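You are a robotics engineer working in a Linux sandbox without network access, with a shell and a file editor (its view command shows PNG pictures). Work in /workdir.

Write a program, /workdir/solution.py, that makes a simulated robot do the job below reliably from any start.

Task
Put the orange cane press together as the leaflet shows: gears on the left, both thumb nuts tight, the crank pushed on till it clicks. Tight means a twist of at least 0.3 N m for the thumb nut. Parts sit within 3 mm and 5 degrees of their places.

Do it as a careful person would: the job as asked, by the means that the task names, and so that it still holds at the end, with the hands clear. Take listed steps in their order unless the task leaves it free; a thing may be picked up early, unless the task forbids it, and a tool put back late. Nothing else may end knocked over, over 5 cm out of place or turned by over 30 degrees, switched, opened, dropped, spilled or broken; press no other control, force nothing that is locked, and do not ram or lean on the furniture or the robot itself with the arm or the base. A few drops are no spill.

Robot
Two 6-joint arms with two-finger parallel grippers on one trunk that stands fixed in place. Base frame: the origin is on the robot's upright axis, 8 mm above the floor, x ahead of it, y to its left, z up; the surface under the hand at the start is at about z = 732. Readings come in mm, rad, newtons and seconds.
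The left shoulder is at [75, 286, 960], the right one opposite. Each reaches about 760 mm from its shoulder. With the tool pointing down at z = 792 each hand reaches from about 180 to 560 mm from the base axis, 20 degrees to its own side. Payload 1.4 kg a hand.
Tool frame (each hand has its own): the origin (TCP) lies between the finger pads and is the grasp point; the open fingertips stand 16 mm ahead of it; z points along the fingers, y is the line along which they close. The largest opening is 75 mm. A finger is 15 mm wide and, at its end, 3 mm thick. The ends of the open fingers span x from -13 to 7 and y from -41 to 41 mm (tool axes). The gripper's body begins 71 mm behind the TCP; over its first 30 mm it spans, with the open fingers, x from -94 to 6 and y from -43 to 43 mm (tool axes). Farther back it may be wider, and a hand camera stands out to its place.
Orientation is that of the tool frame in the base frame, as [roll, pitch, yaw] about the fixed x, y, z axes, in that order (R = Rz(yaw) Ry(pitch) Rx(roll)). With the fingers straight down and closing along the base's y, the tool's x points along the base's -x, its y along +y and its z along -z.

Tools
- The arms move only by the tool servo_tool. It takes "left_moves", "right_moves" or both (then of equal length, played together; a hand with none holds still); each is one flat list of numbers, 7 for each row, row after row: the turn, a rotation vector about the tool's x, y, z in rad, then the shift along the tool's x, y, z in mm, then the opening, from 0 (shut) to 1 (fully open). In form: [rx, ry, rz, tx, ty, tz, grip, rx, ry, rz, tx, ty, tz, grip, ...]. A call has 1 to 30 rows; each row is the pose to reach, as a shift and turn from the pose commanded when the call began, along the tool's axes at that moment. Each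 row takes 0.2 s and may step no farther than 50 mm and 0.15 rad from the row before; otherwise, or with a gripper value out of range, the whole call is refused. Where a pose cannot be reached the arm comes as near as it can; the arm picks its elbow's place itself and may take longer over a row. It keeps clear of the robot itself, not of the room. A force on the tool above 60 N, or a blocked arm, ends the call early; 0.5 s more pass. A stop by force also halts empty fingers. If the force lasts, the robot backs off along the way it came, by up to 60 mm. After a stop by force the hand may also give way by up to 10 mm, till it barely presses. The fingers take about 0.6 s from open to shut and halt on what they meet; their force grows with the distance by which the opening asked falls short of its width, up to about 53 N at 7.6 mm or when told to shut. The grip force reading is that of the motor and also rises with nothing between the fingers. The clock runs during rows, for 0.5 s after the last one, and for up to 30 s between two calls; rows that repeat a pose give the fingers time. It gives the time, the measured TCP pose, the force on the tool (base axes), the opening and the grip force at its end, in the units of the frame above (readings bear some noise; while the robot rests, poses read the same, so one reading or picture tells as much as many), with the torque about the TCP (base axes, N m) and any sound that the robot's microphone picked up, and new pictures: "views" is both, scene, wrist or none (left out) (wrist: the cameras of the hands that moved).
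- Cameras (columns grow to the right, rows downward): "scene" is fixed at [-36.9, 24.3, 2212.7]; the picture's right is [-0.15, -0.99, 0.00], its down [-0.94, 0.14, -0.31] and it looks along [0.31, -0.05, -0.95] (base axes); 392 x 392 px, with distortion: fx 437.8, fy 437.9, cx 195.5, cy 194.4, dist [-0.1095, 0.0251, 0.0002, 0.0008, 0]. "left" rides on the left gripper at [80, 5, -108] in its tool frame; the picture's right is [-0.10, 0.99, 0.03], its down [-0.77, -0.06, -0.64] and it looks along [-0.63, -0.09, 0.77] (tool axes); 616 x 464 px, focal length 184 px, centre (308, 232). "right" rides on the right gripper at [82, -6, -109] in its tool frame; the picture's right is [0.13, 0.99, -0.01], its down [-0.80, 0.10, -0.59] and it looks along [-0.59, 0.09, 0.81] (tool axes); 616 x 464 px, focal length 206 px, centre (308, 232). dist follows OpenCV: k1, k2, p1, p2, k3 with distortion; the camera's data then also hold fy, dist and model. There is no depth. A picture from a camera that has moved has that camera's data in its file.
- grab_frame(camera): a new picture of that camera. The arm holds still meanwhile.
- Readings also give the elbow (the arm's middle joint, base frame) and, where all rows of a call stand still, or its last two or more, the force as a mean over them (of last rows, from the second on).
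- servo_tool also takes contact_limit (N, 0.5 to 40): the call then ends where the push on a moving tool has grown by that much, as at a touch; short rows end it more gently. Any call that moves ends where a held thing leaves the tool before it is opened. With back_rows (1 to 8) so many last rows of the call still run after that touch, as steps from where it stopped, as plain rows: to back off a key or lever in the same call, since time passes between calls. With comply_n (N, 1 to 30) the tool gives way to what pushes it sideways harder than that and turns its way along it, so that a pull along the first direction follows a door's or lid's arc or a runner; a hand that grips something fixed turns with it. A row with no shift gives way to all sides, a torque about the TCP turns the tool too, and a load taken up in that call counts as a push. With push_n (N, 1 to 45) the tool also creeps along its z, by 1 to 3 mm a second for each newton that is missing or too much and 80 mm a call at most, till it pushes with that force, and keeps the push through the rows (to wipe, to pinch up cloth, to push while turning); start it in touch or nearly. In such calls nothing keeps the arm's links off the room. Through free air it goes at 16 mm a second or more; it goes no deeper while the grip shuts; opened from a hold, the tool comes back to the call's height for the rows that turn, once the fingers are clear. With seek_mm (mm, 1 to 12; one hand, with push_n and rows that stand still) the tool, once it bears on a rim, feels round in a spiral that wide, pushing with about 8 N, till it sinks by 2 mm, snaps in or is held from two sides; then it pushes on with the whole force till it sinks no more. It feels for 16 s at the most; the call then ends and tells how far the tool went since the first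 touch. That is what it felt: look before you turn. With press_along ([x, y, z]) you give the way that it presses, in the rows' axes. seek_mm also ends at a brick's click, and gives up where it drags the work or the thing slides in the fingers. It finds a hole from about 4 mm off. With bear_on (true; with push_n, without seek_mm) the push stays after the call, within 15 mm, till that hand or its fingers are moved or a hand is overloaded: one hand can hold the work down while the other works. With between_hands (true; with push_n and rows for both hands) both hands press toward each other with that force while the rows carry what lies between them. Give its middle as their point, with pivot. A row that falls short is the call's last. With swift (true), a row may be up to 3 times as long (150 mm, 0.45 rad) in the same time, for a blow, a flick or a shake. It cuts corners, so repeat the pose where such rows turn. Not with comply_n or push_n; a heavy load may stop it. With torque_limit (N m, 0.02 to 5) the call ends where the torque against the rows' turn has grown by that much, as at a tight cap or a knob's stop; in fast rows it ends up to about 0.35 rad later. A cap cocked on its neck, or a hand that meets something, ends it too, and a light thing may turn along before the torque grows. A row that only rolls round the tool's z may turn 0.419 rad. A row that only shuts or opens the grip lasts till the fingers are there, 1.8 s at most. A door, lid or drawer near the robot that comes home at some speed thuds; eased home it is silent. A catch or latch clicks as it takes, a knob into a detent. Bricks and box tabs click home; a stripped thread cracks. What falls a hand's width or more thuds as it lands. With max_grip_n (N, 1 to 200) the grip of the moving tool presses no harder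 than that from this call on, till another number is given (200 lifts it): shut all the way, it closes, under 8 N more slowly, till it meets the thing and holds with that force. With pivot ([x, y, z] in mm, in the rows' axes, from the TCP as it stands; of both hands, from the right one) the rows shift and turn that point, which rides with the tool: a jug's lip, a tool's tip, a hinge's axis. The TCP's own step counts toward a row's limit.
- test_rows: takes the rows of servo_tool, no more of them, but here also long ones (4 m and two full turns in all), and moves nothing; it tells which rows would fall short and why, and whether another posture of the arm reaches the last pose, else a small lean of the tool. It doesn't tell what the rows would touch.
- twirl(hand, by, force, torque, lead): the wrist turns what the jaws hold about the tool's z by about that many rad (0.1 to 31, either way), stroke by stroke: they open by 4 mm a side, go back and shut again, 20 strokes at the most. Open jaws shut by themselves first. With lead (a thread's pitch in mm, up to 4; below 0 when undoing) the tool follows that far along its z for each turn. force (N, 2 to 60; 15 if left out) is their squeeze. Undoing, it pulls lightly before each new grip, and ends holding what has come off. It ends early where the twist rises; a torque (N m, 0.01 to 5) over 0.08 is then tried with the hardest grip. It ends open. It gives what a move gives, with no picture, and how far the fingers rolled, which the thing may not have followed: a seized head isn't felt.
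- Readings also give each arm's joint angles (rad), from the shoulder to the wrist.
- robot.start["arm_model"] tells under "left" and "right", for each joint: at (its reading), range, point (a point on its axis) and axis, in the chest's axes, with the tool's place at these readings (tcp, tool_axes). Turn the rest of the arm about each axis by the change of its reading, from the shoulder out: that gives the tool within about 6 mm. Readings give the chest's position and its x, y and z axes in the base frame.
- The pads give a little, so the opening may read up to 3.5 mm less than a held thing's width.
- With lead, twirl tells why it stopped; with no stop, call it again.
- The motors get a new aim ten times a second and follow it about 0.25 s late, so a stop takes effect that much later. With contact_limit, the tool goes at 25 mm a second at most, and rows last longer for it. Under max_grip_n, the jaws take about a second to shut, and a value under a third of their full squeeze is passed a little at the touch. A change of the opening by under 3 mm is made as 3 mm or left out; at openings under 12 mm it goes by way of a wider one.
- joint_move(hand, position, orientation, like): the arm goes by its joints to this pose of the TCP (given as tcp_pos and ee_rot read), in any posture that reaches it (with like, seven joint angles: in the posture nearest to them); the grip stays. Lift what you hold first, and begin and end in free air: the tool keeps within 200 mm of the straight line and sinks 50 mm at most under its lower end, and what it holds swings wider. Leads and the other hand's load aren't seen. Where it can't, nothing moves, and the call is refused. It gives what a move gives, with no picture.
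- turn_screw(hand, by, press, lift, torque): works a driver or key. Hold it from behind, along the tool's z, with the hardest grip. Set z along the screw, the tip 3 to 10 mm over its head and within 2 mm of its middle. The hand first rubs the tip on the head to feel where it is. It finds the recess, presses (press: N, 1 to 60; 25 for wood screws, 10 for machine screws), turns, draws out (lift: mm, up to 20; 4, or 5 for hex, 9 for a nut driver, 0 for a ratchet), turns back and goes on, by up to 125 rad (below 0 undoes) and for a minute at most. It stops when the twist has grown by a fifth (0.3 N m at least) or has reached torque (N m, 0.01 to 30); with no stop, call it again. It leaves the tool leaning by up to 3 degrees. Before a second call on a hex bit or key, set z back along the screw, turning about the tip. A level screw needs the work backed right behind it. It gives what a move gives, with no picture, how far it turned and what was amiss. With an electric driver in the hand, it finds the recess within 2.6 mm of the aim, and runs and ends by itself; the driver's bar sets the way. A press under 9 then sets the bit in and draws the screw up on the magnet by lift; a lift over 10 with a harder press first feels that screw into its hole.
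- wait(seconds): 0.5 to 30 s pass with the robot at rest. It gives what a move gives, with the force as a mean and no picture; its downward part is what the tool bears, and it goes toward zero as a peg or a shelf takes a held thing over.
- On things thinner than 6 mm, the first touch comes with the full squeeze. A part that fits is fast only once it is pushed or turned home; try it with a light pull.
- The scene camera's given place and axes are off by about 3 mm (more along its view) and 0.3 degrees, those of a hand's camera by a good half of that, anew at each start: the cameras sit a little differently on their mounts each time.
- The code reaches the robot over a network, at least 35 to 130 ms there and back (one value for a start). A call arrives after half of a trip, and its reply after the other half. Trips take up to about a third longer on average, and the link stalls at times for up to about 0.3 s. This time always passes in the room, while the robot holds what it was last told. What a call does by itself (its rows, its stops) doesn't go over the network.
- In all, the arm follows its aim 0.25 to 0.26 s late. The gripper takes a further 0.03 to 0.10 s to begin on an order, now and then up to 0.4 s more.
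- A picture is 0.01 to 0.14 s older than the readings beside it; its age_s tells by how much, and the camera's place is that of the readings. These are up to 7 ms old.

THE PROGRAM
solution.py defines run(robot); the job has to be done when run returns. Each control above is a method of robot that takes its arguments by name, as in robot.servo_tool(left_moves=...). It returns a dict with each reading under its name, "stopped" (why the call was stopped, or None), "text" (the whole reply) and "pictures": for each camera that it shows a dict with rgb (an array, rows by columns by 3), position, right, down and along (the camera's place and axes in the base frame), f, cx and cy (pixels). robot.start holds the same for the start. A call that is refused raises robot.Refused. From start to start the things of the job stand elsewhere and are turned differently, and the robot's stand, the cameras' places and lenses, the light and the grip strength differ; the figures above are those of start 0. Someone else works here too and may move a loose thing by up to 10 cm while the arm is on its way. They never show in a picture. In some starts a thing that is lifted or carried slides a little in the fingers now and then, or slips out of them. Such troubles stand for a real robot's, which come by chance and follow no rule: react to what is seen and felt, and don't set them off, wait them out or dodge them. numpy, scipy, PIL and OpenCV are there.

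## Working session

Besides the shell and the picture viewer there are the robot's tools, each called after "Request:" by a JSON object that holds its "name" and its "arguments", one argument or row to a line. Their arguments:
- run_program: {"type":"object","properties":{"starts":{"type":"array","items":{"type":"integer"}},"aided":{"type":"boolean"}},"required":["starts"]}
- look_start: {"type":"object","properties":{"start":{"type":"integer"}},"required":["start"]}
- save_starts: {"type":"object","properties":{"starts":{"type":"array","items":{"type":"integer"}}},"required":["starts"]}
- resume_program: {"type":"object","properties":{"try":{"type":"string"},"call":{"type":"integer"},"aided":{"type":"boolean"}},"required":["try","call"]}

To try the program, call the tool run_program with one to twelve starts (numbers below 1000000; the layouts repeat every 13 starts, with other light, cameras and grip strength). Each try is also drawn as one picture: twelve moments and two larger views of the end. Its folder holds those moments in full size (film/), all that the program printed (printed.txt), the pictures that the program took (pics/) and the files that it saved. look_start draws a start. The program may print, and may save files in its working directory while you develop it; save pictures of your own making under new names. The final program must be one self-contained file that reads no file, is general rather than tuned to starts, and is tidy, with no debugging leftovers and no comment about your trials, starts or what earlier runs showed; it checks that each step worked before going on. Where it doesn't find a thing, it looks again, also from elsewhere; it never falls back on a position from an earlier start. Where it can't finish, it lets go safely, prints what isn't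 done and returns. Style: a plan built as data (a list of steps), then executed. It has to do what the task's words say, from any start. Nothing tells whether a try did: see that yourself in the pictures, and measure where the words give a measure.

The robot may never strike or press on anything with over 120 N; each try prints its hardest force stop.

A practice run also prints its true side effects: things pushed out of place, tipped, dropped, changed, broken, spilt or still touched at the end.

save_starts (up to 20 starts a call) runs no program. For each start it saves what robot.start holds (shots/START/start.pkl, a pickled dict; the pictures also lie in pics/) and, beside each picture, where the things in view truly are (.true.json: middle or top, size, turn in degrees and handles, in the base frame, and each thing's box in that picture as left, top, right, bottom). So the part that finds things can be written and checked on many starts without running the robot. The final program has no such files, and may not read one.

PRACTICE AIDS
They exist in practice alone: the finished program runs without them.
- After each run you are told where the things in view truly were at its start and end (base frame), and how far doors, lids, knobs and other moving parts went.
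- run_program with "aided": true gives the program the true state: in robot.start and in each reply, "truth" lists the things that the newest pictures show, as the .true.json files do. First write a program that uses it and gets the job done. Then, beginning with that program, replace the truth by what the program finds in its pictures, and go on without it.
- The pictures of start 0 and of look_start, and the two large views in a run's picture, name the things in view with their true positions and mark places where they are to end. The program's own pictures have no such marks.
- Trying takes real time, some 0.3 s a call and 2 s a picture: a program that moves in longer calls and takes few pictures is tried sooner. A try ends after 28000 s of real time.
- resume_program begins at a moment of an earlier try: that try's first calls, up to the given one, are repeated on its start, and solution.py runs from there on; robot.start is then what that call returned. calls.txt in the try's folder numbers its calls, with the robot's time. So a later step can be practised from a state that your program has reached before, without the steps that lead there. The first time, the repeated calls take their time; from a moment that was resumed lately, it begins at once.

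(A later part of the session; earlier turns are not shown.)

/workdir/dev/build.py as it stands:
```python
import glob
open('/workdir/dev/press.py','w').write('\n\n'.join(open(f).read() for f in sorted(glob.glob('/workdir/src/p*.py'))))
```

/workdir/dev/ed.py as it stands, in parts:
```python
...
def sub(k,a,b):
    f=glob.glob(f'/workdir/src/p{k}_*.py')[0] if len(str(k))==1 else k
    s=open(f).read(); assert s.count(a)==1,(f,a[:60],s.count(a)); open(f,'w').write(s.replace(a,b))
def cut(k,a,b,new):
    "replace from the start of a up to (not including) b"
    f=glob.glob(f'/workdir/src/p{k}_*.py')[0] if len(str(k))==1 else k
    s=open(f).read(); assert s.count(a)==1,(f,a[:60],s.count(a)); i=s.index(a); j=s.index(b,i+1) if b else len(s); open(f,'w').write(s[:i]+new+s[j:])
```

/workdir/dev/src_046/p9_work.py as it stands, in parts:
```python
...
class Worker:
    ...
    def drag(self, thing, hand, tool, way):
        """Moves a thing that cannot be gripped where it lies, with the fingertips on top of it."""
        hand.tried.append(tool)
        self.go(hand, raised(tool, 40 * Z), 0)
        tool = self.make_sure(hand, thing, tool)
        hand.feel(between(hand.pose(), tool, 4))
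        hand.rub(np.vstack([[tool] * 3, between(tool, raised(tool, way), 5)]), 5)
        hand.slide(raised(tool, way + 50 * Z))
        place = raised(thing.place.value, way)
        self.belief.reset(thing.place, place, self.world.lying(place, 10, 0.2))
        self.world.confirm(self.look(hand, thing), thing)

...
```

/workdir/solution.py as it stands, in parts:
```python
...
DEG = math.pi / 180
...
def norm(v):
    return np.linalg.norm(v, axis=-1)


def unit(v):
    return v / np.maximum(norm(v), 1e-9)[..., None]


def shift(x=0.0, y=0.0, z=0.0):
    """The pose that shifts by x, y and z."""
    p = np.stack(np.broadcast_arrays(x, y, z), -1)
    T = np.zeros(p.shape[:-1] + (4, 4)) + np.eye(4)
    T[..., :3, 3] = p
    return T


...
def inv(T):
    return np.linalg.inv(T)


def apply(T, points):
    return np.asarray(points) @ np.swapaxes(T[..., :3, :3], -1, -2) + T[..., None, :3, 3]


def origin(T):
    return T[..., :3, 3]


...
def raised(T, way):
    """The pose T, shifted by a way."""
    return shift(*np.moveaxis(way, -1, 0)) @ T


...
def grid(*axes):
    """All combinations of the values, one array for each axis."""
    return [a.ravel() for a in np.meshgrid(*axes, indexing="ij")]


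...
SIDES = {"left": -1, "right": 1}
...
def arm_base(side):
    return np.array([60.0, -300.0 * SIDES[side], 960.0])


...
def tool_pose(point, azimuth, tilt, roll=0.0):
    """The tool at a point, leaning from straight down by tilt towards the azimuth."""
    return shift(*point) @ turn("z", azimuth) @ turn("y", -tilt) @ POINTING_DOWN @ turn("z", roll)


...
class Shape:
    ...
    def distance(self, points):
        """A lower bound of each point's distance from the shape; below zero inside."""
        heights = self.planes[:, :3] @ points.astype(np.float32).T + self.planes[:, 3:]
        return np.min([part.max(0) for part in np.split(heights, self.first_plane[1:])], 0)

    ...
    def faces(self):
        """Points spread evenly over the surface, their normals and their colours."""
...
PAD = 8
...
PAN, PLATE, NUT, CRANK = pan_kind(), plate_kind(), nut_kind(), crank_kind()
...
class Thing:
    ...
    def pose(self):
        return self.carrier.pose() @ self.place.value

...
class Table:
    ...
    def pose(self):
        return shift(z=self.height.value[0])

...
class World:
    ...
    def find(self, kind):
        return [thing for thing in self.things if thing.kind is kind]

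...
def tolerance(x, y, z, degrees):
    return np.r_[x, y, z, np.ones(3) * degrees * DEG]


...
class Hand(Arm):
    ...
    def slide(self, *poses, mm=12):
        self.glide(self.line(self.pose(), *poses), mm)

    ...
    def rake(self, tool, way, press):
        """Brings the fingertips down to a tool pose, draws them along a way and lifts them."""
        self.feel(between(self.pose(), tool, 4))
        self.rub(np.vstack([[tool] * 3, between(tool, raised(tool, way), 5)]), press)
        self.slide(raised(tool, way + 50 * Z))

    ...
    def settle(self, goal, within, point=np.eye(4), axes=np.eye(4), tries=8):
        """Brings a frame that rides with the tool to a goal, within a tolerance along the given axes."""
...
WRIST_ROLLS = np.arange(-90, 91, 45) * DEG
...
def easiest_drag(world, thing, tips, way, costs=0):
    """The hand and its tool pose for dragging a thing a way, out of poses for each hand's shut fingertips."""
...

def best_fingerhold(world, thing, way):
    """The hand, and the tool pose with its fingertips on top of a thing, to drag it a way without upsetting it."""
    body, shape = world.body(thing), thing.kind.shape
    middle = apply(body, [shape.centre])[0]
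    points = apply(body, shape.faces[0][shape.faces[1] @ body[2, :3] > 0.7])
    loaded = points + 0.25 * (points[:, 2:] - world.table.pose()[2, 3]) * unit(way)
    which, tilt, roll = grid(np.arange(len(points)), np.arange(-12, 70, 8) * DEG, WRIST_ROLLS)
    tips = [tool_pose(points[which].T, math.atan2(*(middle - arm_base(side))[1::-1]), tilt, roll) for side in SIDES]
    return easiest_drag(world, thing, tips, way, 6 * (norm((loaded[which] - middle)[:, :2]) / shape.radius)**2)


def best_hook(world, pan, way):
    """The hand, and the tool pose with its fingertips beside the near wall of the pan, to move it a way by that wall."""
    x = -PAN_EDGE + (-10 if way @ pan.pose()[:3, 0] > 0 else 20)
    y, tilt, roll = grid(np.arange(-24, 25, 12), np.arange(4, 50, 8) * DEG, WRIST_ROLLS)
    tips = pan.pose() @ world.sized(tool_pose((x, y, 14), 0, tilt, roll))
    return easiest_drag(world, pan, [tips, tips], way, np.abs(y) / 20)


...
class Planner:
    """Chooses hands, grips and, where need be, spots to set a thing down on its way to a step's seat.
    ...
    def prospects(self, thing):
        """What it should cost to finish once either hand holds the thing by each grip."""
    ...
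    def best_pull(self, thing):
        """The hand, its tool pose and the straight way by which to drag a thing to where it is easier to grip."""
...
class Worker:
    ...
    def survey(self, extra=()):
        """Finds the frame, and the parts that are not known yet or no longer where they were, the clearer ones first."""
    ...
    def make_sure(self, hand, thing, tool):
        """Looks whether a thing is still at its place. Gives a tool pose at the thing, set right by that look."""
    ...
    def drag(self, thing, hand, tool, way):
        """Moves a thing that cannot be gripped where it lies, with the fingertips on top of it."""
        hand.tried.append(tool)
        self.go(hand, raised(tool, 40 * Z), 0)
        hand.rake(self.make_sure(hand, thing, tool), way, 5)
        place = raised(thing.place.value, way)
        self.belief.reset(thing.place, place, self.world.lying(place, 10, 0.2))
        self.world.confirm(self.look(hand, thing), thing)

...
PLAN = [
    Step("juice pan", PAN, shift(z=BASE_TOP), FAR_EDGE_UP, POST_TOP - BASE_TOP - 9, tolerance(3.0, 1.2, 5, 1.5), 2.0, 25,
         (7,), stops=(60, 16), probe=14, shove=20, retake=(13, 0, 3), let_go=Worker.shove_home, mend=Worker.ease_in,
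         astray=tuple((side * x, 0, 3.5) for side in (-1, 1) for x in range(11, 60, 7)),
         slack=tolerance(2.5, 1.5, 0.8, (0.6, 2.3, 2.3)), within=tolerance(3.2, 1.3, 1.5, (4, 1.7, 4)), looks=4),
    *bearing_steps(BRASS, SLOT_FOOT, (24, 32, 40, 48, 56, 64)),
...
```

View /workdir/pics/m.png

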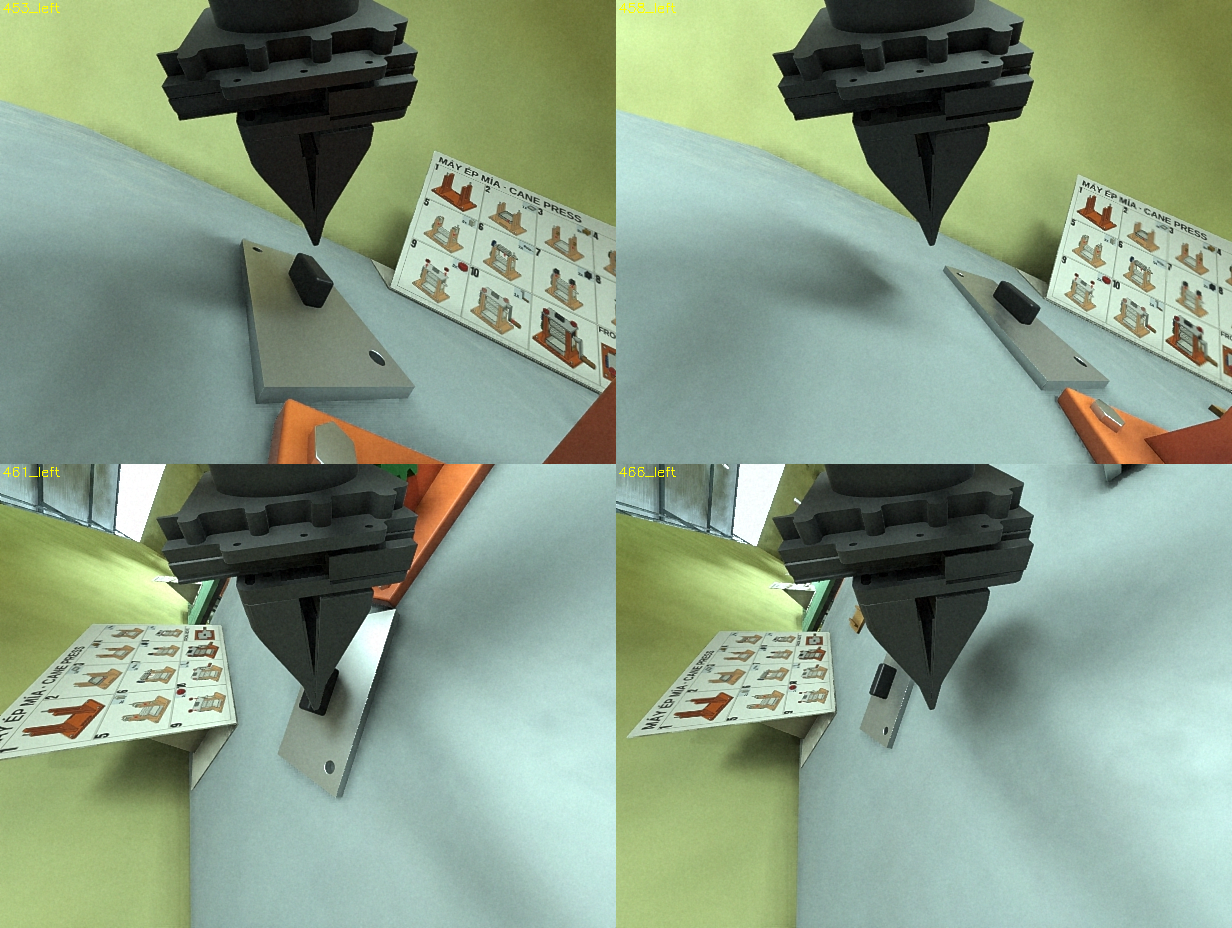

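```bash
cd /workdir; cat src/p7_hand.py; cat dev/harness.py
```

```text
# ------------------------------------------------------------------------------- moving a hand

FULL_OPENING = 75
LIGHT_TOUCH = 11
MOST_BEND = 0.475
LEVERS = np.array([450, 450, 350, 250, 200, 130])
STIFFNESS = 1000 * np.array([80, 80, 80, 10, 10, 10])
ROWS_LATE = np.array([0.3, 0.3, 0.3, 1, 1, 1])
USUAL_DRAG = DEG * np.array([[-0.45, -1.25, -0.9, -0.72, -0.6, -0.6], [0.36, 1.15, 1.1, 0.65, 0.52, 0.52]])
SCATTER, LAST_SCATTER = DEG * np.array([[0.05, 0.08, 0.1, 0.07, 0.05, 0.05], [0, 0.05, 0.4, 0.1, 0.05, 0]])
JOINT_SETS = np.array(list(itertools.product((0.0, 1.0), repeat=6)))[1:]


class Setback(Exception):
    """Something did not go as meant; the step goes on from how things are now."""


def tolerance(x, y, z, degrees):
    return np.r_[x, y, z, np.ones(3) * degrees * DEG]


def paced(waypoints, mm):
    """Rows along joint waypoints that start and end gently, about `mm` apart."""
    q = np.array(waypoints)
    along = np.r_[0, np.cumsum(norm(np.diff(q, axis=0) * LEVERS))]
    at = along[-1] * (1 - np.cos(np.linspace(0, math.pi, math.ceil(along[-1] / mm) + 2)[1:])) / 2
    return np.stack([np.interp(at, along, joint) for joint in q.T], 1)


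def subdivided(side, q, longest):
    """The rows after the first, cut up where they are more than so many plain rows long, and the pieces of each."""
    T = forward(side, q)
    steps = difference(T[1:], T[:-1])
    pieces = 1 + (np.maximum(norm(steps[:, :3]) / 45, norm(steps[:, 3:]) / 0.14) / longest).astype(int)
    return np.vstack([np.linspace(a, b, n + 1)[1:] for a, b, n in zip(q, q[1:], pieces)]), pieces


class Hand(Arm):
    """Drives an arm. A joint stirs only once its aim leads by its drag (backwards, forwards).

    That drag and the `weight` of the load, which hangs at `load_point` in the tool frame, are learnt.
    Tool poses that were `tried` in a step are shunned for the rest of it.
    """

    def __init__(self, robot, side, belief):
        super().__init__(side, belief, robot.start, robot.start["pictures"][side])
        self.robot, self.aim, self.opening = robot, self.q, self.width
        self.drag, self.clicks, self.torque = USUAL_DRAG.copy(), 0, np.zeros(3)
        self.tried = []
        self.bear(0.0)

    def bear(self, weight, point=(0, 0, 0)):
        self.weight, self.weight_variance, self.load_point = weight, (0.5 * weight)**2, shift(*point)

    def picture(self):
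        return self.robot.grab_frame(camera=self.side)["pictures"][self.side]

    def rest_here(self):
        """Sets the aim to where the arm is, so that it is known again. An elbow that is stretched out is bent a little."""
        short = max(STRETCHED + 0.2 - self.q[2], 0)
        self.aim = self.q + short * np.array([0, -0.6, 1, -0.4, 0, 0])
        T = forward(self.side, self.aim)
        with contextlib.suppress(self.robot.Refused):
            self.take(self.robot.joint_move(hand=self.side, position=origin(T).tolist(), like=np.insert(self.aim, 2, 0).tolist(),
                                            orientation=Rotation.from_matrix(T[:3, :3]).as_euler("xyz").tolist()))

    def play(self, aims, openings=None, **limits):
        """Plays rows of joint aims and openings in mm. Tells whether they ran through without meeting a limit."""
        aims = np.clip(aims, np.maximum(JOINT_LOW, (-9, -9, STRETCHED + 0.15, -9, -9, -9)), JOINT_HIGH)
        aims, pieces = subdivided(self.side, np.vstack([self.aim, aims]), 1 if limits else 3)
        openings = np.repeat(np.clip(self.opening if openings is None else openings, 0 * pieces, FULL_OPENING), pieces)
        for first in range(0, len(aims), 30):
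            chunk, grip = aims[first:first + 30], openings[first:first + 30]
            rows = untwist(inv(forward(self.side, self.aim)) @ forward(self.side, chunk))
            moves = np.c_[rows[:, 3:], rows[:, :3], grip / FULL_OPENING].ravel().tolist()
            reply = self.robot.servo_tool(**{self.side + "_moves": moves}, **(limits or {"swift": True}))
            self.take(reply)
            self.aim, self.opening, self.torque = chunk[-1], grip[-1], reply[self.side + "_moment"]
            self.clicks += bool(re.search("heard.*(snap|click)", reply["text"]))
            if reply["stopped"] or "out of reach" in reply["text"]:
                self.partner.take(reply)
                self.partner.rest_here()
                self.rest_here()
                slipped = "left the tool" in reply["text"]
                if slipped and self.opening:
                    done = first + norm(chunk - self.q).argmin()
                    return self.play(aims[done:], openings[done:], **limits)
                if limits and not slipped:
                    return False
                raise Setback(f"the {self.side} arm stopped short: {reply['stopped'] or 'out of reach'}")
        return True

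    def bend(self, q, force, point):
        """The lead of the aims at which a point that rides with the tool exerts a force."""
        return force @ jacobian(self.side, q, point)[:3] / STIFFNESS

    def band(self, q):
        """The leads between which the joints stick. Their drag grows as the arm reaches out."""
        growth = 1 + np.array([0, 0.5, 0.3, 0.45, 0, 0]) * (gravity_load(q)[1] - 0.95)
        return self.drag * growth + self.bend(q, self.weight * Z, self.load_point)

    def lead(self, q, direction=0.0):
        """How far the aims should lead for joints that move this way (-1 to 1)."""
        back, forth = self.band(q)
        return (back + forth) / 2 + 0.46 * (forth - back) * direction

    def grip(self, opening):
        self.play([self.q + self.lead(self.q)] * 3, opening)

    def release(self, spare):
        """Opens the fingers by that much, and takes the aims back just as the load goes."""
        laden = self.q + self.lead(self.q)
        self.bear(0.0)
        self.play([laden] + [self.q + self.lead(self.q)] * 3, self.width + spare)

    def aims(self, path):
        steps = np.diff([self.q, *path, path[-1]], axis=0)
        leads = [self.lead(q, np.tanh(step / (0.005 * DEG))) for q, step in zip(path, steps)]
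        return path + leads + ROWS_LATE * np.vstack([(steps[:-2] + steps[1:-1]) / 2, np.zeros(6)])

    def glide(self, waypoints, mm=35, opening=None, **limits):
        self.drag = (self.drag + USUAL_DRAG) / 2
        self.play(self.aims(paced([self.q, *waypoints], mm)), opening, **limits)

    def weigh(self, before):
        """Learns the weight of the load from how the joints trail after a move through free air."""
        moved = np.abs(self.q - before) > DEG
        surplus = (self.aim - self.q - self.lead(self.q, 1.08 * np.sign(self.q - before)))[moved]
        slope = self.bend(self.q, Z, self.load_point)[moved]
        self.weight_variance /= 1 + self.weight_variance * slope @ slope / (0.3 * DEG)**2
        self.weight += self.weight_variance * slope @ surplus / (0.3 * DEG)**2

    def line(self, *poses):
        """Joint waypoints for straight ways between tool poses."""
        return list(self.joints(np.vstack([between(A, B, 8) for A, B in zip(poses, poses[1:])])))

    def slide(self, *poses, mm=12):
        self.glide(self.line(self.pose(), *poses), mm)

    def feel(self, poses):
        """Follows tool poses row by row, but stops at a light touch."""
        return self.play(self.aims(self.joints(np.array(poses))), contact_limit=LIGHT_TOUCH)

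    def rub(self, poses, press, **limits):
        """Follows tool poses while the fingertips press down."""
        path = self.joints(np.vstack([poses, poses[-1:]]))
        return self.play(self.aims(path) + [self.bend(q, -press * Z, shift(z=PAD)) for q in path], **limits)

    def rake(self, tool, way, press):
        """Brings the fingertips down to a tool pose, draws them along a way and lifts them."""
        self.feel(between(self.pose(), tool, 4))
        self.rub(np.vstack([[tool] * 3, between(tool, raised(tool, way), 5)]), press)
        self.slide(raised(tool, way + 50 * Z))

    def push(self, force, point):
        """Exerts a force, and no torque, at a point that rides with the tool."""
        way = np.linalg.solve(jacobian(self.side, self.q, point), np.r_[force, 0, 0, 0])
        bend = self.bend(self.q, force, point)
        self.play([self.q + self.lead(self.q, np.tanh(600 * way)) + bend / max(1, np.abs(bend).max() / MOST_BEND)] * 3)

    def arc(self, direction, point):
        """The one of the two shoulder joints that moves a point most nearly this way, as joint turns and way for each mm."""
        motion = jacobian(self.side, self.q, point)[:3, :2].T
        joint = np.abs(unit(motion) @ direction).argmax()
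        return np.eye(6)[joint] / (motion[joint] @ direction), motion[joint] / (motion[joint] @ direction)

    def swing(self, turns):
        """Turns joints slowly while the others stick, which is the truest move the arm can make."""
        return self.play(self.aims(np.linspace(self.q, self.q + turns, 9)[1:]), contact_limit=LIGHT_TOUCH)

    def pulse(self, turns):
        """Turns some joints a little by a short push past their drag."""
        q, direction = self.q, np.sign(turns)
        which, yielding = ((direction > 0).astype(int), np.arange(6)), np.array([0.6, 1.3, 1.2, 0.8, 0.5, 0.5])
        push = q + np.where(direction, self.band(q)[which] + turns / yielding, self.lead(q))
        self.play([push, push, q + turns + self.lead(q)])
        gone = (self.q - q) * direction
        missing = (np.abs(turns) - gone) / yielding * np.where(gone > 0.04 * DEG, 0.6, 1.0)
        self.drag[which] += direction * np.clip(missing, -0.4 * DEG, 0.3 * DEG)

    def settle(self, goal, within, point=np.eye(4), axes=np.eye(4), tries=8):
        """Brings a frame that rides with the tool to a goal, within a tolerance along the given axes."""
        weigh, drag = np.kron(np.eye(2), inv(axes[:3, :3])) / within[:, None], self.drag.copy()
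        for left in range(tries, -1, -1):
            error = weigh @ difference(goal, self.pose() @ point)
            miss = np.abs(error).max()
            if miss < 1 or not left:
                self.drag = self.drag if miss < 2 else (self.drag + 2 * drag) / 3
                return miss
            J = weigh @ jacobian(self.side, self.q, point)
            used = J.T * JOINT_SETS[:, :, None]
            turns = np.linalg.solve(used @ used.swapaxes(1, 2) + spread(0.15 * norm(J.T)), used @ error[:, None])[..., 0]
            scatter = JOINT_SETS * norm(J.T) * np.hypot(SCATTER + LAST_SCATTER / left**2, 0.15 * turns)
            self.pulse(np.clip(turns[np.hypot(norm(turns @ J.T - error), norm(scatter)).argmin()], -2 * DEG, 2 * DEG))
from dv import *
import traceback,json
class Proxy:
    def __init__(s,r): s.r=r; s.start=r.start; s.Refused=r.Refused; s.n=0; s.L=[]; s.truth=None; s.clock=0; s.k=0; s.swung=0; s.last=-9; s.rs=[]
    def __getattr__(s,name):
        def f(**k):
            s.n+=1; o=getattr(s.r,name)(**k); s.L.append((s.n,name,k,{a:b for a,b in o.items() if a!='pictures'}))
            if o.get('truth') and o.get('pictures'): s.truth=o['truth']
            for c,p in (o.get('pictures') or {}).items():
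                os.makedirs('raw',exist_ok=True); cv2.imwrite(f'raw/{s.n}.png',p['rgb'][...,::-1]); json.dump({a:np.array(b).tolist() for a,b in p.items() if a!='rgb'},open(f'raw/{s.n}.json','w'))
            s.clock=o.get('clock',s.clock)
            for l in o['text'].split('\n'):
                if any(x in l.lower() for x in('sound','heard','click','thud','crack')) or l.startswith('stopped') and 'grew' not in l and 'touch' not in l: print(f'   [{s.n}] !!',l[:200])
            return o
        return f
def install(P,cfg):
    tk=Arm.take
    def take(h,r): tk(h,r); h.force=np.array(r[h.side+'_wrist_force']); h.moment=np.array(r[h.side+'_moment'])
    Arm.take=take
    def trace(cls,name,fmt):
        f=getattr(cls,name)
        def g(*a,**k):
            n=P.n; r=f(*a,**k); t=fmt(r,*a,**k)
            if t: print(f'  [{n}-{P.n}] {name}',t)
            return r
        setattr(cls,name,g)
    def fs(r,h,goal,within,point=np.eye(4),axes=np.eye(4),*a,**k): return f'{r:.1f} '+str((np.kron(np.eye(2),inv(axes[:3,:3]))@difference(h.pose()@point,goal)*np.repeat([1,1/DEG],3)).round(1))+f' F{h.force.round()}'
    trace(Hand,'settle',fs)
    trace(Hand,'grip',lambda r,h,o,*a,**k:f'{o:.0f} -> {h.width}')
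    trace(Hand,'weigh',lambda r,h,*a:h.weight and f'{h.weight:.2f} +-{h.weight_variance**.5:.2f} F{h.force.round()}')
    def fg(r,h,wp,*a,**k):
        if sys._getframe(2).f_code.co_name in('slide',): return 'off '+str((difference(h.pose(),h.pose(wp[-1]))*np.repeat([1,1/DEG],3)).round(1))+f' F{h.force.round()}'
    trace(Hand,'feel',lambda r,h,p:f'{r} off '+str((difference(h.pose(),p[-1])*np.repeat([1,1/DEG],3)).round(1))+f' F{h.force.round()}')
    if cfg.get('GLIDES'): trace(Hand,'glide',fg)
    trace(Hand,'play',lambda r,h,*a,**k:P.A.append((P.n,h.side,h.aim,h.q,h.force,h.moment,h.width,h.drag.copy())))
    trace(Planner,'best_grip',lambda r,p,t,*a,**k:r and f'{r[0].side} at {origin(t.pose()).round()} turn {heading(inv(t.pose())@r[1]@inv(r[2]))/DEG:.0f} tilt {math.acos(-r[1][2,2])/DEG:.0f}')
    trace(Planner,'best_pull',lambda r,p,t:f'!! PULL {r[0].side} {origin(t.pose())[:2].round()} by {r[2][:2].round()} tilt {math.acos(-r[1][2,2])/DEG:.0f}')
    trace(Worker,'drag',lambda r,w,t,*a:f'!! to {origin(t.pose())[:2].round()}')
    trace(Hand,'push',lambda r,h,f,p:f'{norm(f):.0f} F{h.force.round()}')
    wl=Worker.way_left
    def way_left(w,t,s):
        r=wl(w,t,s); f=sys._getframe(1)
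        if f.f_code.co_name=='enter' and P.swung==P.n: P.swung=0; print(f'  depth {s.entry-r:.1f}',t.carrier.force)
        elif f.f_code.co_name in('lower_in','push_on'): print(f'  left {r:.1f}')
        return r
    Worker.way_left=way_left
    trace(Hand,'swing',lambda r,h,t:setattr(P,'swung',P.n))
    def fc(r,w,t,s):
        W=w.world; m=[x for x in P.truth or () if t.kind.name in x['name']]; x=m and min(m,key=lambda x:norm(centre(W,t)-x['centre']))
        return f"off {(difference(P.loc,W.sized(s.seat))*np.repeat([1,1/DEG],3)).round(1)} "+(f"truth {x['centre']} {x['yaw']} {x['tilt']}" if x else '')
    for s in PLAN:
        if s.finish is Worker.check_seat: s.finish=lambda w,t,s:w.check_seat(t,s)
    trace(Worker,'check_seat',fc)
    def fl(r,w,v,t,*a): P.loc=t.place.value; return t.carrier is w.frame and f'{r:.2f}'
    trace(World,'locate',fl)
    trace(Worker,'survey',lambda r,w,*a:f'scale {w.world.scale:.3f} {origin(w.world.frame.pose()).round()} '+' '.join(t.kind.name[:5]+str(origin(t.pose()).round().astype(int)[:2]) for t in w.world.loose_things()))
    ob=World.observe; P.A=[]; os.makedirs('ov',exist_ok=True)
    def observe(w,v,t,*a,**k):
        b=inv(w.frame.pose())@t.pose(); r=ob(w,v,t,*a,**k); who=sys._getframe(1).f_code.co_name
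        if t is w.frame:
            if r>getattr(v,'fr',9)+.035 and r>.43: print(f'  [{P.n}] REFRAME {v.fr:.2f} -> {r:.2f}')
            v.fr=max(r,getattr(v,'fr',-1))
        P.rs.append(r)
        if who not in("look","survey","best_fit","rating") and not (a and a[0]==np.inf) and not who.startswith("<"):
            d=difference(inv(w.frame.pose())@t.pose(),b)*np.repeat([1,1/DEG],3); R=lambda x:'-' if x is None else '%.2f'%x
            print(f'  [{P.n}] {who} {R(r)} frame {R(getattr(v,"fr",None))} moved {d.round(1)}'+(' true '+str((-terr(w,t,P.truth)[0]+origin(w.frame.pose())).round(1)) if P.truth and terr(w,t,P.truth)[0] is not None else ''))
            cv2.imwrite(f'ov/{P.n}.jpg',label(draw(v,[(x.kind.shape,w.body(x),w.blockers(v,x)) for x in [t]+[x for x in w.things if x is w.frame or x.carrier is w.frame and x is not t]],3,crop=60,size=(520,520)),f'{P.n} {who} {R(r)}'))
        return r
    World.observe=observe
    tr=World.track
    def track(w,views,t,*a):
        b=inv(w.frame.pose())@t.pose(); P.rs=[]; r=tr(w,views,t,*a); d=difference(inv(w.frame.pose())@t.pose(),b)*np.repeat([1,1/DEG],3)
        m=[x for x in P.truth or () if t.kind.name in x['name']]; x=m and min(m,key=lambda x:norm(centre(w,t)-x['centre']))
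        print(f'  [{P.n}] track',*(round(100*x) for x in P.rs),'fr',*(round(100*getattr(v,'fr',0)) for v in views),f'moved {d.round(1)}'+(f" true {(x['centre']-centre(w,t)+origin(w.frame.pose())).round(1)} tilt {math.acos(min(1,t.pose()[2,2]))/DEG:.1f}/{x['tilt']}" if x else ''))
        for k,v in enumerate(views): cv2.imwrite(f'ov/{P.n+1-len(views)+k}.jpg',label(draw(v,[(x.kind.shape,w.body(x),w.blockers(v,x)) for x in [t]+[x for x in w.things if x is w.frame or x.carrier is w.frame and x is not t]],3,crop=45,size=(520,520)),f'{P.n+1-len(views)+k}'))
        return r
    World.track=track
def run(robot):
    sys.stdout=open('log.txt','w',buffering=1); cfg={}; exec(open('/workdir/dev/cfg.py').read(),globals(),cfg); P=Proxy(robot); install(P,cfg); t0=time.process_time()
    adv=Worker.advance; print(' ',os.getcwd())
    def advance(w,step,planner):
        P.k=getattr(P,'k',0)+1 if getattr(P,'last',-9)>=P.n-1 else 0; P.last=P.n
        if P.k>30: raise RuntimeError('stuck')
        save((w,PLAN.index(step),P.n),f's{P.n}.pkl'); print(f'[{P.n}] {step.title} t={P.clock:.0f} cpu={time.process_time()-t0:.0f}'); return adv(w,step,planner)
    Worker.advance=advance
    try:
        if cfg.get('RESUME'): w,first,P.n=load('/workdir/runs/'+cfg['RESUME'],P)
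        else: w,first=Worker(P),0; w.begin()
        if 'pre' in cfg: cfg['pre'](w,P)
        for i in cfg.get('STEPS',range(99)):
            if first<=i<len(PLAN) and not w.carry_out(PLAN[i]): print('GAVE UP'); break
        if 'STEPS' not in cfg: w.park()
        save((w,i+1 if 'i' in dir() else first,P.n),f's{P.n}.pkl'); print('END',P.n,P.clock,round(time.process_time()-t0),'MB',__import__('resource').getrusage(0).ru_maxrss//1024)
        if 'post' in cfg: cfg['post'](w,P)
    except Exception: traceback.print_exc(file=sys.stdout)
    pickle.dump((P.L,P.A),open('L.pkl','wb'))
```

```bash
cd /workdir; cat src/p5_filter.py; grep -l "drag" runs/*/log.txt; cat dev/dv.py dev/ed.py
```

```text
# ----------------------------------------------------------------------------------- the filter

class Unknown:
    """A vector or a pose that the filter estimates."""

    def __init__(self, value):
        self.value = np.array(value, float)
        self.size = 6 if self.value.ndim == 2 else len(self.value)

    def changed(self, by):
        return self.value @ twist(by) if self.value.ndim == 2 else self.value + by


def spread(*sigmas):
    return np.diag(np.square(np.hstack(sigmas), dtype=float))


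def twist_spread(mm, rad, about=np.eye(4)):
    """Covariance of a twist whose standard deviations are given in the frame `about`."""
    R = about[:3, :3]
    carry = np.block([[R, np.cross(origin(about), R.T).T], [np.zeros((3, 3)), R]])
    return carry @ spread(np.ones(3) * mm, np.ones(3) * rad) @ carry.T


class Filter:
    """A Kalman filter over a changing set of unknowns."""

    def __init__(self):
        self.owners = []
        self.covariance = np.zeros((0, 0))

    def rows(self, unknown):
        return np.array([owner is unknown for owner in self.owners])

    def add(self, value, covariance, like=None, likeness=0.0):
        """A new unknown; with `like`, it is that share of another one plus noise of the covariance."""
        unknown = Unknown(value)
        grow = np.eye(len(self.owners) + unknown.size, len(self.owners))
        if like is not None:
            grow[len(self.owners):, self.rows(like)] = likeness * np.eye(unknown.size)
        self.covariance = grow @ self.covariance @ grow.T
        self.owners += [unknown] * unknown.size
        self.loosen(unknown, covariance)
        return unknown

    def remove(self, unknown):
        kept = ~self.rows(unknown)
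        self.covariance = self.covariance[np.ix_(kept, kept)]
        self.owners = [owner for owner in self.owners if owner is not unknown]

    def loosen(self, unknown, covariance):
        rows = self.rows(unknown)
        self.covariance[np.ix_(rows, rows)] += covariance

    def reset(self, unknown, value, covariance):
        rows = self.rows(unknown)
        unknown.value = value
        self.covariance[rows] = self.covariance[:, rows] = 0
        self.loosen(unknown, covariance)

    def state(self):
        return self.covariance.copy(), {unknown: unknown.value for unknown in self.owners}

    def restore(self, state):
        self.covariance = state[0].copy()
        for unknown, value in state[1].items():
            unknown.value = value

    def slope(self, measure, unknowns):
        """How a measure changes with all that is estimated, given the unknowns it depends on."""
        level = measure()
        slope = np.zeros((len(level), len(self.owners)))
        for unknown in set(unknowns):
            value = unknown.value
            for column, step in zip(np.flatnonzero(self.rows(unknown)), 1e-5 * np.eye(unknown.size)):
                unknown.value = unknown.changed(step)
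                slope[:, column] = (measure() - level) / 1e-5
                unknown.value = value
        return slope

    def learn(self, slope, prior, change, posterior):
        """Takes in that a measure with this prior covariance was found changed, with that posterior."""
        gain = self.covariance @ slope.T @ inv(prior)
        self.covariance -= gain @ (prior - posterior) @ gain.T
        self.covariance = (self.covariance + self.covariance.T) / 2
        for unknown in set(self.owners):
            unknown.value = unknown.changed((gain @ change)[self.rows(unknown)])


class Thing:
    """A thing on its carrier: the table, the frame or a hand.

    It was last taken from `home` by `grip`, and left in the frame from `last_hold`.
    `doubt` sums up what speaks for its being the other way up.
    """

    def __init__(self, kind, carrier, place):
        self.kind, self.carrier, self.place = kind, carrier, place
        self.fitted = self.amiss = self.has_fallen = False
        self.refits, self.doubt = 0, 0.0
        self.home = self.grip = self.last_hold = None

    def pose(self):
        return self.carrier.pose() @ self.place.value

    def unknowns(self):
        return self.carrier.unknowns() + [self.place]


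class Table:
    def __init__(self, belief):
        self.height = belief.add([738.0], spread(10))

    def pose(self):
        return shift(z=self.height.value[0])

    def unknowns(self):
        return [self.height]


def camera_pose(picture):
    T = shift(*picture["position"])
    u, _, vt = np.linalg.svd(np.array([picture["right"], picture["down"], picture["along"]]).T)
    T[:3, :3] = u @ vt
    return T


def gravity_load(q):
    """The joints' loads by the arm's own weight, in proportion."""
    slope = q[..., 1] + q[..., 2] - math.pi / 2
    wrist = 1.25 * np.cos(slope + q[..., 3]) * (0.074 + 0.06 * np.sin(q[..., 4]))
    elbow = wrist + 0.55 * np.cos(slope) + 0.135 * np.sin(slope)
    return np.stack(np.broadcast_arrays(0, elbow + 1.05 * np.sin(q[..., 1]), elbow, wrist, 0, 0), -1)


class Arm:
    """Where an arm truly is, given its readings: the joints are off, sag, and the tool sits askew.

    What that leaves unexplained is `stray`; it holds near the pose of the last picture and fades with the way.
    """
    STRAY = twist_spread(1.0, 0.3 * DEG)

    def __init__(self, side, belief, reading, picture):
        self.side, self.belief, self.partner = side, belief, None
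        self.take(reading)
        self.offsets = belief.add(np.zeros(6), spread([0.025] * 6))
        self.sag = belief.add(np.zeros(6), spread(0, 0.015, 0.015, 0.03, 0, 0))
        self.skew = belief.add(np.eye(4), twist_spread(2, 0.035))
        self.lens = lens = inv(forward(side, self.q)) @ camera_pose(picture)
        self.bracket = belief.add(lens, twist_spread(1.3, 0.2 * DEG))
        self.stray, self.stray_q, self.old_strays = belief.add(np.zeros(6), self.STRAY), self.q, []
        stalk_end = apply(lens, box(5, 5, (-18, -8)))
        self.camera_shape = dark_shape(8, apply(lens, box(13, 13, (-24, 1))), np.vstack([stalk_end, box((-20, -15), 5, (-123, -112))]))

    def take(self, reading):
        T = shift(*reading[self.side + "_tcp_pos"])
        T[:3, :3] = Rotation.from_euler("xyz", reading[self.side + "_ee_rot"]).as_matrix()
        self.q = refined(self.side, np.delete(reading[self.side + "_joint angles"], 2), T)
        self.width = reading[self.side + "_gripper_width"]

    def likeness(self, q):
        return np.exp(-norm((q - self.stray_q) * (1, 1, 1, 0.5, 0.5, 0.3)) / 0.5)

    def true_joints(self, q):
        return q + self.offsets.value + self.sag.value * gravity_load(q)

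    def tool_error(self, q):
        return self.skew.value @ twist(self.likeness(q)[..., None] * self.stray.value)

    def pose(self, q=None):
        q = self.q if q is None else q
        return forward(self.side, self.true_joints(q)) @ self.tool_error(q)

    def joints(self, T, rounds=3):
        """The readings at which the tool truly has the pose T."""
        q = inverse(self.side, T)
        for _ in range(rounds):
            q = inverse(self.side, T @ inv(self.tool_error(q))) + q - self.true_joints(q)
        return q

    def unknowns(self):
        return [self.offsets, self.sag, self.skew, self.stray]

    def bodies(self, q, width):
        tool = self.pose(q)
        return [(gripper_shape(round(width)), tool), (self.camera_shape, tool),
                *zip(LINK_SHAPES, links(self.side, self.true_joints(q)))]

    def forget_views(self):
        while self.old_strays:
            self.belief.remove(self.old_strays.pop())

    def view(self, picture):
        """The view of a picture that this hand's camera has just taken."""
        self.q = refined(self.side, self.q, camera_pose(picture) @ inv(self.lens))
        self.old_strays.append(self.stray)
        q, width, q_other, width_other = self.q, self.width, self.partner.q, self.partner.width
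        likeness = min(self.likeness(q), 0.97)
        stray = self.belief.add(likeness * self.stray.value, (1 - likeness**2) * self.STRAY, self.stray, likeness)
        self.stray, self.stray_q = stray, q

        def tool():
            return forward(self.side, self.true_joints(q)) @ self.skew.value @ twist(stray.value)

        def blockers():
            others = [(*body, margin) for body, margin in zip(self.partner.bodies(q_other, width_other), (2, 8, 8, 8, 8))]
            return [(gripper_shape(round(width)), tool(), 1.5), (SHELF, np.eye(4), 5)] + others

        return View(picture, lambda: tool() @ self.bracket.value, self.unknowns() + [self.bracket], blockers)
runs/043_start168/log.txt
runs/044_start158/log.txt
runs/044_start202/log.txt
runs/044_start203/log.txt
runs/044_start205/log.txt
runs/045_start210/log.txt
runs/045_start217/log.txt
runs/045_start220/log.txt
runs/049_start223/log.txt
runs/049_start230/log.txt
runs/049_start233/log.txt
runs/052_start256/log.txt
runs/062_start308/log.txt
runs/062_start324/log.txt
runs/062_start337/log.txt
import types,io,press,pickle,glob,time,sys,os
os.environ['OPENBLAS_NUM_THREADS']='1'
from press import *
np.set_printoptions(precision=2,suppress=True,linewidth=200)
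def draw(view,items,sc=2,crop=None,size=None,up=True):
    im=cv2.resize((255*(view.rgb[...,::-1]/255.)**0.8).astype(np.uint8),None,fx=sc,fy=sc,interpolation=cv2.INTER_CUBIC); first=None
    for k,it in enumerate(items):
        sh,T=it[:2]; C=inv(view.pose())@T; e=sh.edges_seen(origin(inv(C)),2000); P=apply(C,e[:,0])
        if len(it)>2 and isinstance(it[2],list): P=P[in_sight(np.zeros(3),P,it[2])]
        uv=view.project(P); uv=uv[(P[:,2]>10)&view.contains(uv)]
        if first is None: first=uv
        for p in uv: cv2.circle(im,tuple(np.round(((p+.5)*sc-.5)*16).astype(int)),12,(255,0,255) if k==0 else (255,255,0),-1,cv2.LINE_AA,4)
    if crop and len(first):
        c=(first.min(0)+first.max(0))/2; r=max((first.max(0)-first.min(0)).max()/2+crop,25)
        im=cv2.warpAffine(im,np.array([[1,0,(r-c[0])*sc],[0,1,(r-c[1])*sc]]),(int(2*r*sc),)*2)
    if size: im=cv2.resize(im,size,interpolation=cv2.INTER_AREA)
    return np.ascontiguousarray(im[::-1,::-1]) if view.distortion is None and up else im
def mont(ims,cols,f='/workdir/pics/m.png'):
    ims=list(ims)
    while len(ims)%cols: ims.append(ims[0]*0)
    cv2.imwrite(f,np.vstack([np.hstack(ims[i:i+cols]) for i in range(0,len(ims),cols)]))
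def label(im,t): cv2.putText(im,t,(3,14),0,.5,(0,0,0),3); cv2.putText(im,t,(3,14),0,.5,(0,255,255),1); return im
def centre(w,t): return apply(w.body(t),[t.kind.shape.centre])[0]
def terr(w,t,truth):
    c=centre(w,t); m=[x for x in truth if t.kind.name in x['name']]
    if not m: return None,None
    x=min(m,key=lambda x:norm(c-x['centre'])); return c-x['centre'],(heading(t.pose())/DEG-x['yaw']+45)%90-45

class Pk(pickle.Pickler):
    def persistent_id(s,o):
        if isinstance(o,Kind): return o.name
        if isinstance(o,types.SimpleNamespace) or type(o).__name__=='Proxy': return 'robot'
def save(o,f): Pk(open(f,'wb')).dump(o)
def load(f,robot=None):
    u=pickle.Unpickler(open(f,'rb')); K={k.name:k for k in vars(press).values() if isinstance(k,Kind)}; K['robot']=robot
    class U(pickle.Unpickler):
        def persistent_load(s,n): return K[n]
    o=U(open(f,'rb')).load(); w=o[0] if isinstance(o,tuple) else o; W=getattr(w,'world',w)
    if not hasattr(W.arms[0],'partner'):
        W.arms[0].partner,W.arms[1].partner=W.arms[::-1]
        for a in W.arms: a.tried=[]
        for t in W.things: t.home=t.grip=None
        if W is not w: w.out=[w.busy] if w.busy else []
    if not hasattr(W,'trust'): W.trust=np.ones(AREA_X.shape)
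    for t in W.things:
        if not hasattr(t,'doubt'): t.doubt=-40*t.pose()[2,2]
        if not hasattr(t,'amiss'): t.amiss=False; t.overshoot=0.
        if not hasattr(t,'refits'): t.refits=0; t.last_hold=None
    return o
def loadpic(f):
    import json
    d=json.load(open(f[:-4]+'.json')); d['rgb']=np.ascontiguousarray(cv2.imread(f)[...,::-1]); return d

def heading(T):
    return math.atan2(T[1, 0], T[0, 0])
import glob
def sub(k,a,b):
    f=glob.glob(f'/workdir/src/p{k}_*.py')[0] if len(str(k))==1 else k
    s=open(f).read(); assert s.count(a)==1,(f,a[:60],s.count(a)); open(f,'w').write(s.replace(a,b))
def cut(k,a,b,new):
    "replace from the start of a up to (not including) b"
    f=glob.glob(f'/workdir/src/p{k}_*.py')[0] if len(str(k))==1 else k
    s=open(f).read(); assert s.count(a)==1,(f,a[:60],s.count(a)); i=s.index(a); j=s.index(b,i+1) if b else len(s); open(f,'w').write(s[:i]+new+s[j:])
```

```bash
cd /workdir; for f in $(grep -l "drag" runs/*/log.txt); do echo == $f; awk '/^\[[0-9]+\] /{t=$2" "$3" "$4} /PULL/{p=$0} /feel/{fe=$0} / drag /{print t, "|", p, "|", $0; print "      ", fe}' $f | sed 's/  */ /g; s/best_pull !! PULL//; s/drag !!//' | head -8; done; ls -d runs/*start{2,15,28,132,145,158,171,210,223,236,249,301} 2>/dev/null | tr '\n' ' '
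```

```text
== runs/043_start168/log.txt
top plate t=668 | [285-285]  right [706. -18.] by [-85. 85.] tilt 44 | [285-291]  to [623. 61.]
 [287-288] feel True off [ 2. -0.9 3.9 0.3 -0.3 -0.1] F[-4. -2. 1.]
== runs/044_start158/log.txt
top plate t=1492 | [682-682]  left [667. -67.] by [-31. 116.] tilt 44 | [682-690]  to [662. -50.]
 [686-687] feel True off [ 5.4 -0.9 10.7 -0.9 -1.3 0.2] F[0. 0. 2.]
top plate t=1548 | [690-690]  left [662. -50.] by [-31. 116.] tilt 44 | [690-696]  to [652. -32.]
 [692-693] feel True off [ 2.1 1.2 2.4 -0.1 -0.4 0.1] F[-5. 4. 1.]
top plate t=1594 | [696-696]  left [652. -32.] by [ 0. 120.] tilt 44 | [696-702]  to [653. -33.]
 [698-699] feel True off [ 4.9 -1.4 10.9 -0.3 -1.1 0.1] F[-0. 1. 2.]
top plate t=1639 | [702-702]  left [653. -33.] by [ 0. 120.] tilt 44 | [702-708]  to [656. -28.]
 [704-705] feel True off [ 5.4 -4.2 17.2 -1.1 -1.7 -0.1] F[-6. 3. 4.]
== runs/044_start202/log.txt
right thumb nut | [901-901]  right [302. -1.] by [ -0. -40.] tilt 12 | [901-908]  to [292. -32.]
 [904-905] feel True off [-1.6 -1. 4.8 -0. 0.4 0.1] F[-0. 0. 7.]
== runs/044_start203/log.txt
left thumb nut | [1395-1395]  right [ 287. -154.] by [-10. 39.] tilt 4 | [1395-1401]  to [ 278. -125.]
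 [1397-1398] feel True off [-3.3 -1.2 0.9 -0.2 0.2 0. ] F[-0. -0. 1.]
left thumb nut | [1439-1439]  right [ 269. -145.] by [20. 35.] tilt 4 | [1439-1445]  to [ 281. -120.]
 [1441-1442] feel True off [-2.4 -0.7 1.1 0. 0.2 0.1] F[0. 0. 4.]
== runs/044_start205/log.txt
crank t=4438 cpu=1304 | [1696-1696]  left [621. 154.] by [-20. -35.] tilt 28 | [1696-1704]  to [606. 127.]
 [1700-1701] feel True off [-1.9 -0.1 -0.8 0.2 0.2 -0. ] F[-1. 1. 1.]
crank t=4467 cpu=1311 | [1704-1704]  left [606. 127.] by [ 20. -35.] tilt 36 | [1704-1710]  to [628. 111.]
 [1706-1707] feel True off [-3.8 -0.7 -1.4 0. 0.3 -0.1] F[-1. -1. 1.]
crank t=4484 cpu=1317 | [1710-1710]  left [628. 111.] by [-28. -28.] tilt 36 | [1710-1716]  to [611. 94.]
 [1712-1713] feel True off [-2.1 -0.8 0.5 -0.1 0.3 -0. ] F[-2. 0. 2.]
crank t=4502 cpu=1323 | [1716-1716]  left [611. 94.] by [10. 39.] tilt 36 | [1716-1722]  to [619. 120.]
 [1718-1719] feel True off [-2.8 -1.1 -0.2 -0. 0.3 -0.2] F[-1. -1. 1.]
== runs/045_start210/log.txt
top plate t=904 | [392-392]  left [670. -68.] by [-31. 116.] tilt 52 | [392-400]  to [674. -70.]
 [396-397] feel True off [ 1.9 1.2 5.6 -0.3 -0.6 0.1] F[-6. 4. 3.]
top plate t=958 | [400-400]  left [674. -70.] by [-31. 116.] tilt 44 | [400-407]  to [639. 29.]
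 [403-404] feel True off [0.4 1.5 0.7 0. 0.1 0.2] F[-3. 2. 2.]
== runs/045_start217/log.txt
top plate t=965 | [430-430]  left [665. 39.] by [-60. 104.] tilt 36 | [430-437]  to [608. 138.]
 [433-434] feel True off [ 0.3 2. -0. -0. -0.1 0.2] F[-0. -1. 2.]
== runs/045_start220/log.txt
top plate t=769 | [328-328]  right [703. -22.] by [-85. 85.] tilt 44 | [328-337]  to [644. 31.]
 [333-334] feel True off [ 0.6 0. 2.6 0.3 -0.4 -0. ] F[-5. -3. 2.]
== runs/049_start223/log.txt
top plate t=916 | [395-395]  left [670. -68.] by [-31. 116.] tilt 52 | [395-403]  to [671. -64.]
 [399-400] feel True off [12.2 -7.1 28.1 -2.2 -3.7 -0.2] F[-6. 4. 4.]
top plate t=970 | [403-403]  left [671. -64.] by [-31. 116.] tilt 44 | [403-410]  to [661. -2.]
 [406-407] feel True off [ 1.3 -0.7 2.9 -0.3 -0.4 -0.3] F[-4. 3. 3.]
top plate t=1021 | [410-410]  left [661. -2.] by [-60. 104.] tilt 36 | [410-417]  to [599. 94.]
 [413-414] feel True off [ 2.1 -0. 3. -0.1 -0.5 0.2] F[-4. 1. 2.]
== runs/049_start230/log.txt
top plate t=822 | [358-358]  left [665. 40.] by [-60. 104.] tilt 36 | [358-365]  to [612. 133.]
 [361-362] feel True off [-0.8 1.7 -0.3 -0.1 0.1 0.1] F[ 0. -0. 1.]
== runs/049_start233/log.txt
top plate t=916 | [377-377]  right [703. -21.] by [-85. 85.] tilt 44 | [377-383]  to [629. 47.]
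 [379-380] feel True off [ 0.9 -1.5 2. -0.1 -0.3 -0.3] F[-5. -3. 2.]
== runs/052_start256/log.txt
top plate t=1055 | [465-465]  left [666. 41.] by [-60. 104.] tilt 36 | [465-472]  to [655. 65.]
 [468-469] feel True off [-0.6 1.2 0.6 -0.1 0.1 0.1] F[-2. 1. 1.]
== runs/062_start308/log.txt
top plate t=951 | [417-417]  left [668. 41.] by [-60. 104.] tilt 36 | [417-424]  to [614. 133.]
 [420-421] feel True off [-3.1 -0.4 1. 0.3 -0. 0. ] F[-5. 3. 4.]
== runs/062_start324/log.txt
top plate t=769 | [339-339]  right [702. -19.] by [-85. 85.] tilt 44 | [339-348]  to [621. 59.]
 [344-345] feel True off [ 2.9 -0.3 5.4 0.7 -0.7 -0.1] F[-3. -1. 2.]
== runs/062_start337/log.txt
top plate t=761 | [323-323]  right [702. -18.] by [-104. 60.] tilt 44 | [323-332]  to [605. 33.]
 [328-329] feel True off [ 2.3 -1.1 1.3 0.3 -0.4 -0.2] F[-5. -3. 1.]
runs/014_start132 runs/031_start132 runs/032_start132 runs/033_start132 runs/038_start145 runs/044_start158 runs/045_start210 runs/049_start223 runs/055_start158 runs/056_start301 runs/060_start301 
```

```bash
cd /workdir/dev; python3 - <<'E'
from ed import *
cut(8,'def best_fingerhold','def best_hook','''def purchase(world, thing, tips, way):
    """How surely (0 to 1) fingers with their tips at these poses catch a higher part of a thing as they go a way."""
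    swept = origin(tips @ shift(z=-15))[..., None, :] + np.arange(15, 31, 5)[:, None] * unit(way)
    depths = -thing.kind.shape.distance(apply(inv(world.body(thing)), swept.reshape(-1, 3)))
    return np.clip(depths.reshape(swept.shape[:-1]).max(-1) / 5, 0, 1)


def best_fingerhold(world, thing, way):
    """The hand, and the tool pose with its fingertips on top of a thing, to drag it a way without upsetting it.

    The tips may slide on it, so they go behind a higher part of it if they can.
    """
    body, shape = world.body(thing), thing.kind.shape
    middle = apply(body, [shape.centre])[0]
    points = apply(body, shape.faces[0][shape.faces[1] @ body[2, :3] > 0.7])
    loaded = points + 0.25 * (points[:, 2:] - world.table.pose()[2, 3]) * unit(way)
    which, tilt, roll = grid(np.arange(len(points)), np.arange(-12, 70, 8) * DEG, WRIST_ROLLS)
    tips = np.array([tool_pose(points[which].T, math.atan2(*(middle - arm_base(side))[1::-1]), tilt, roll) for side in SIDES])
    lopsided = norm((loaded[which] - middle)[:, :2]) / shape.radius
    return easiest_drag(world, thing, tips, way, 6 * lopsided**2 + 6 * (1 - purchase(world, thing, tips, way)))


''')
sub(9,'''        hand.rake(self.make_sure(hand, thing, tool), way, 5)
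''','''        tool = self.make_sure(hand, thing, tool)
        hand.slide(raised(tool, 10 * Z), mm=5)
        hand.settle(raised(tool, 6 * Z), tolerance(3, 3, 4, 3), tries=5)
        hand.rake(tool, way, 5 - 3 * purchase(self.world, thing, tool @ shift(z=2 * PAD), way))
''')
E
python3 build.py
cat > cfg.py <<'E'
STEPS=[]
def pre(w,P):
    w.survey(); W=w.world; t=W.find(PLATE)[0]; pl=Planner(W,PLAN[9])
    for k in range(3):
        pl.prospects(t); t0=time.process_time()
        try:
            hand,tool,way=pl.best_pull(t)
            print('cpu',round(time.process_time()-t0),'purchase',purchase(W,t,tool@shift(z=16),way),'tip in plate',origin(inv(t.pose())@tool@shift(z=16)).round(),'way',(way@t.pose()[:3,:3]).round())
            w.drag(t,hand,tool,way)
        except Setback as e: print(e)
        print('TRUTH',[(x['centre'],x['yaw']) for x in P.truth if 'plate' in x['name']])
E
cd ..; printf "import sys; sys.path.insert(0,'/workdir/dev')\nfrom harness import run\n" > solution.py
```

```text
(no output)
```

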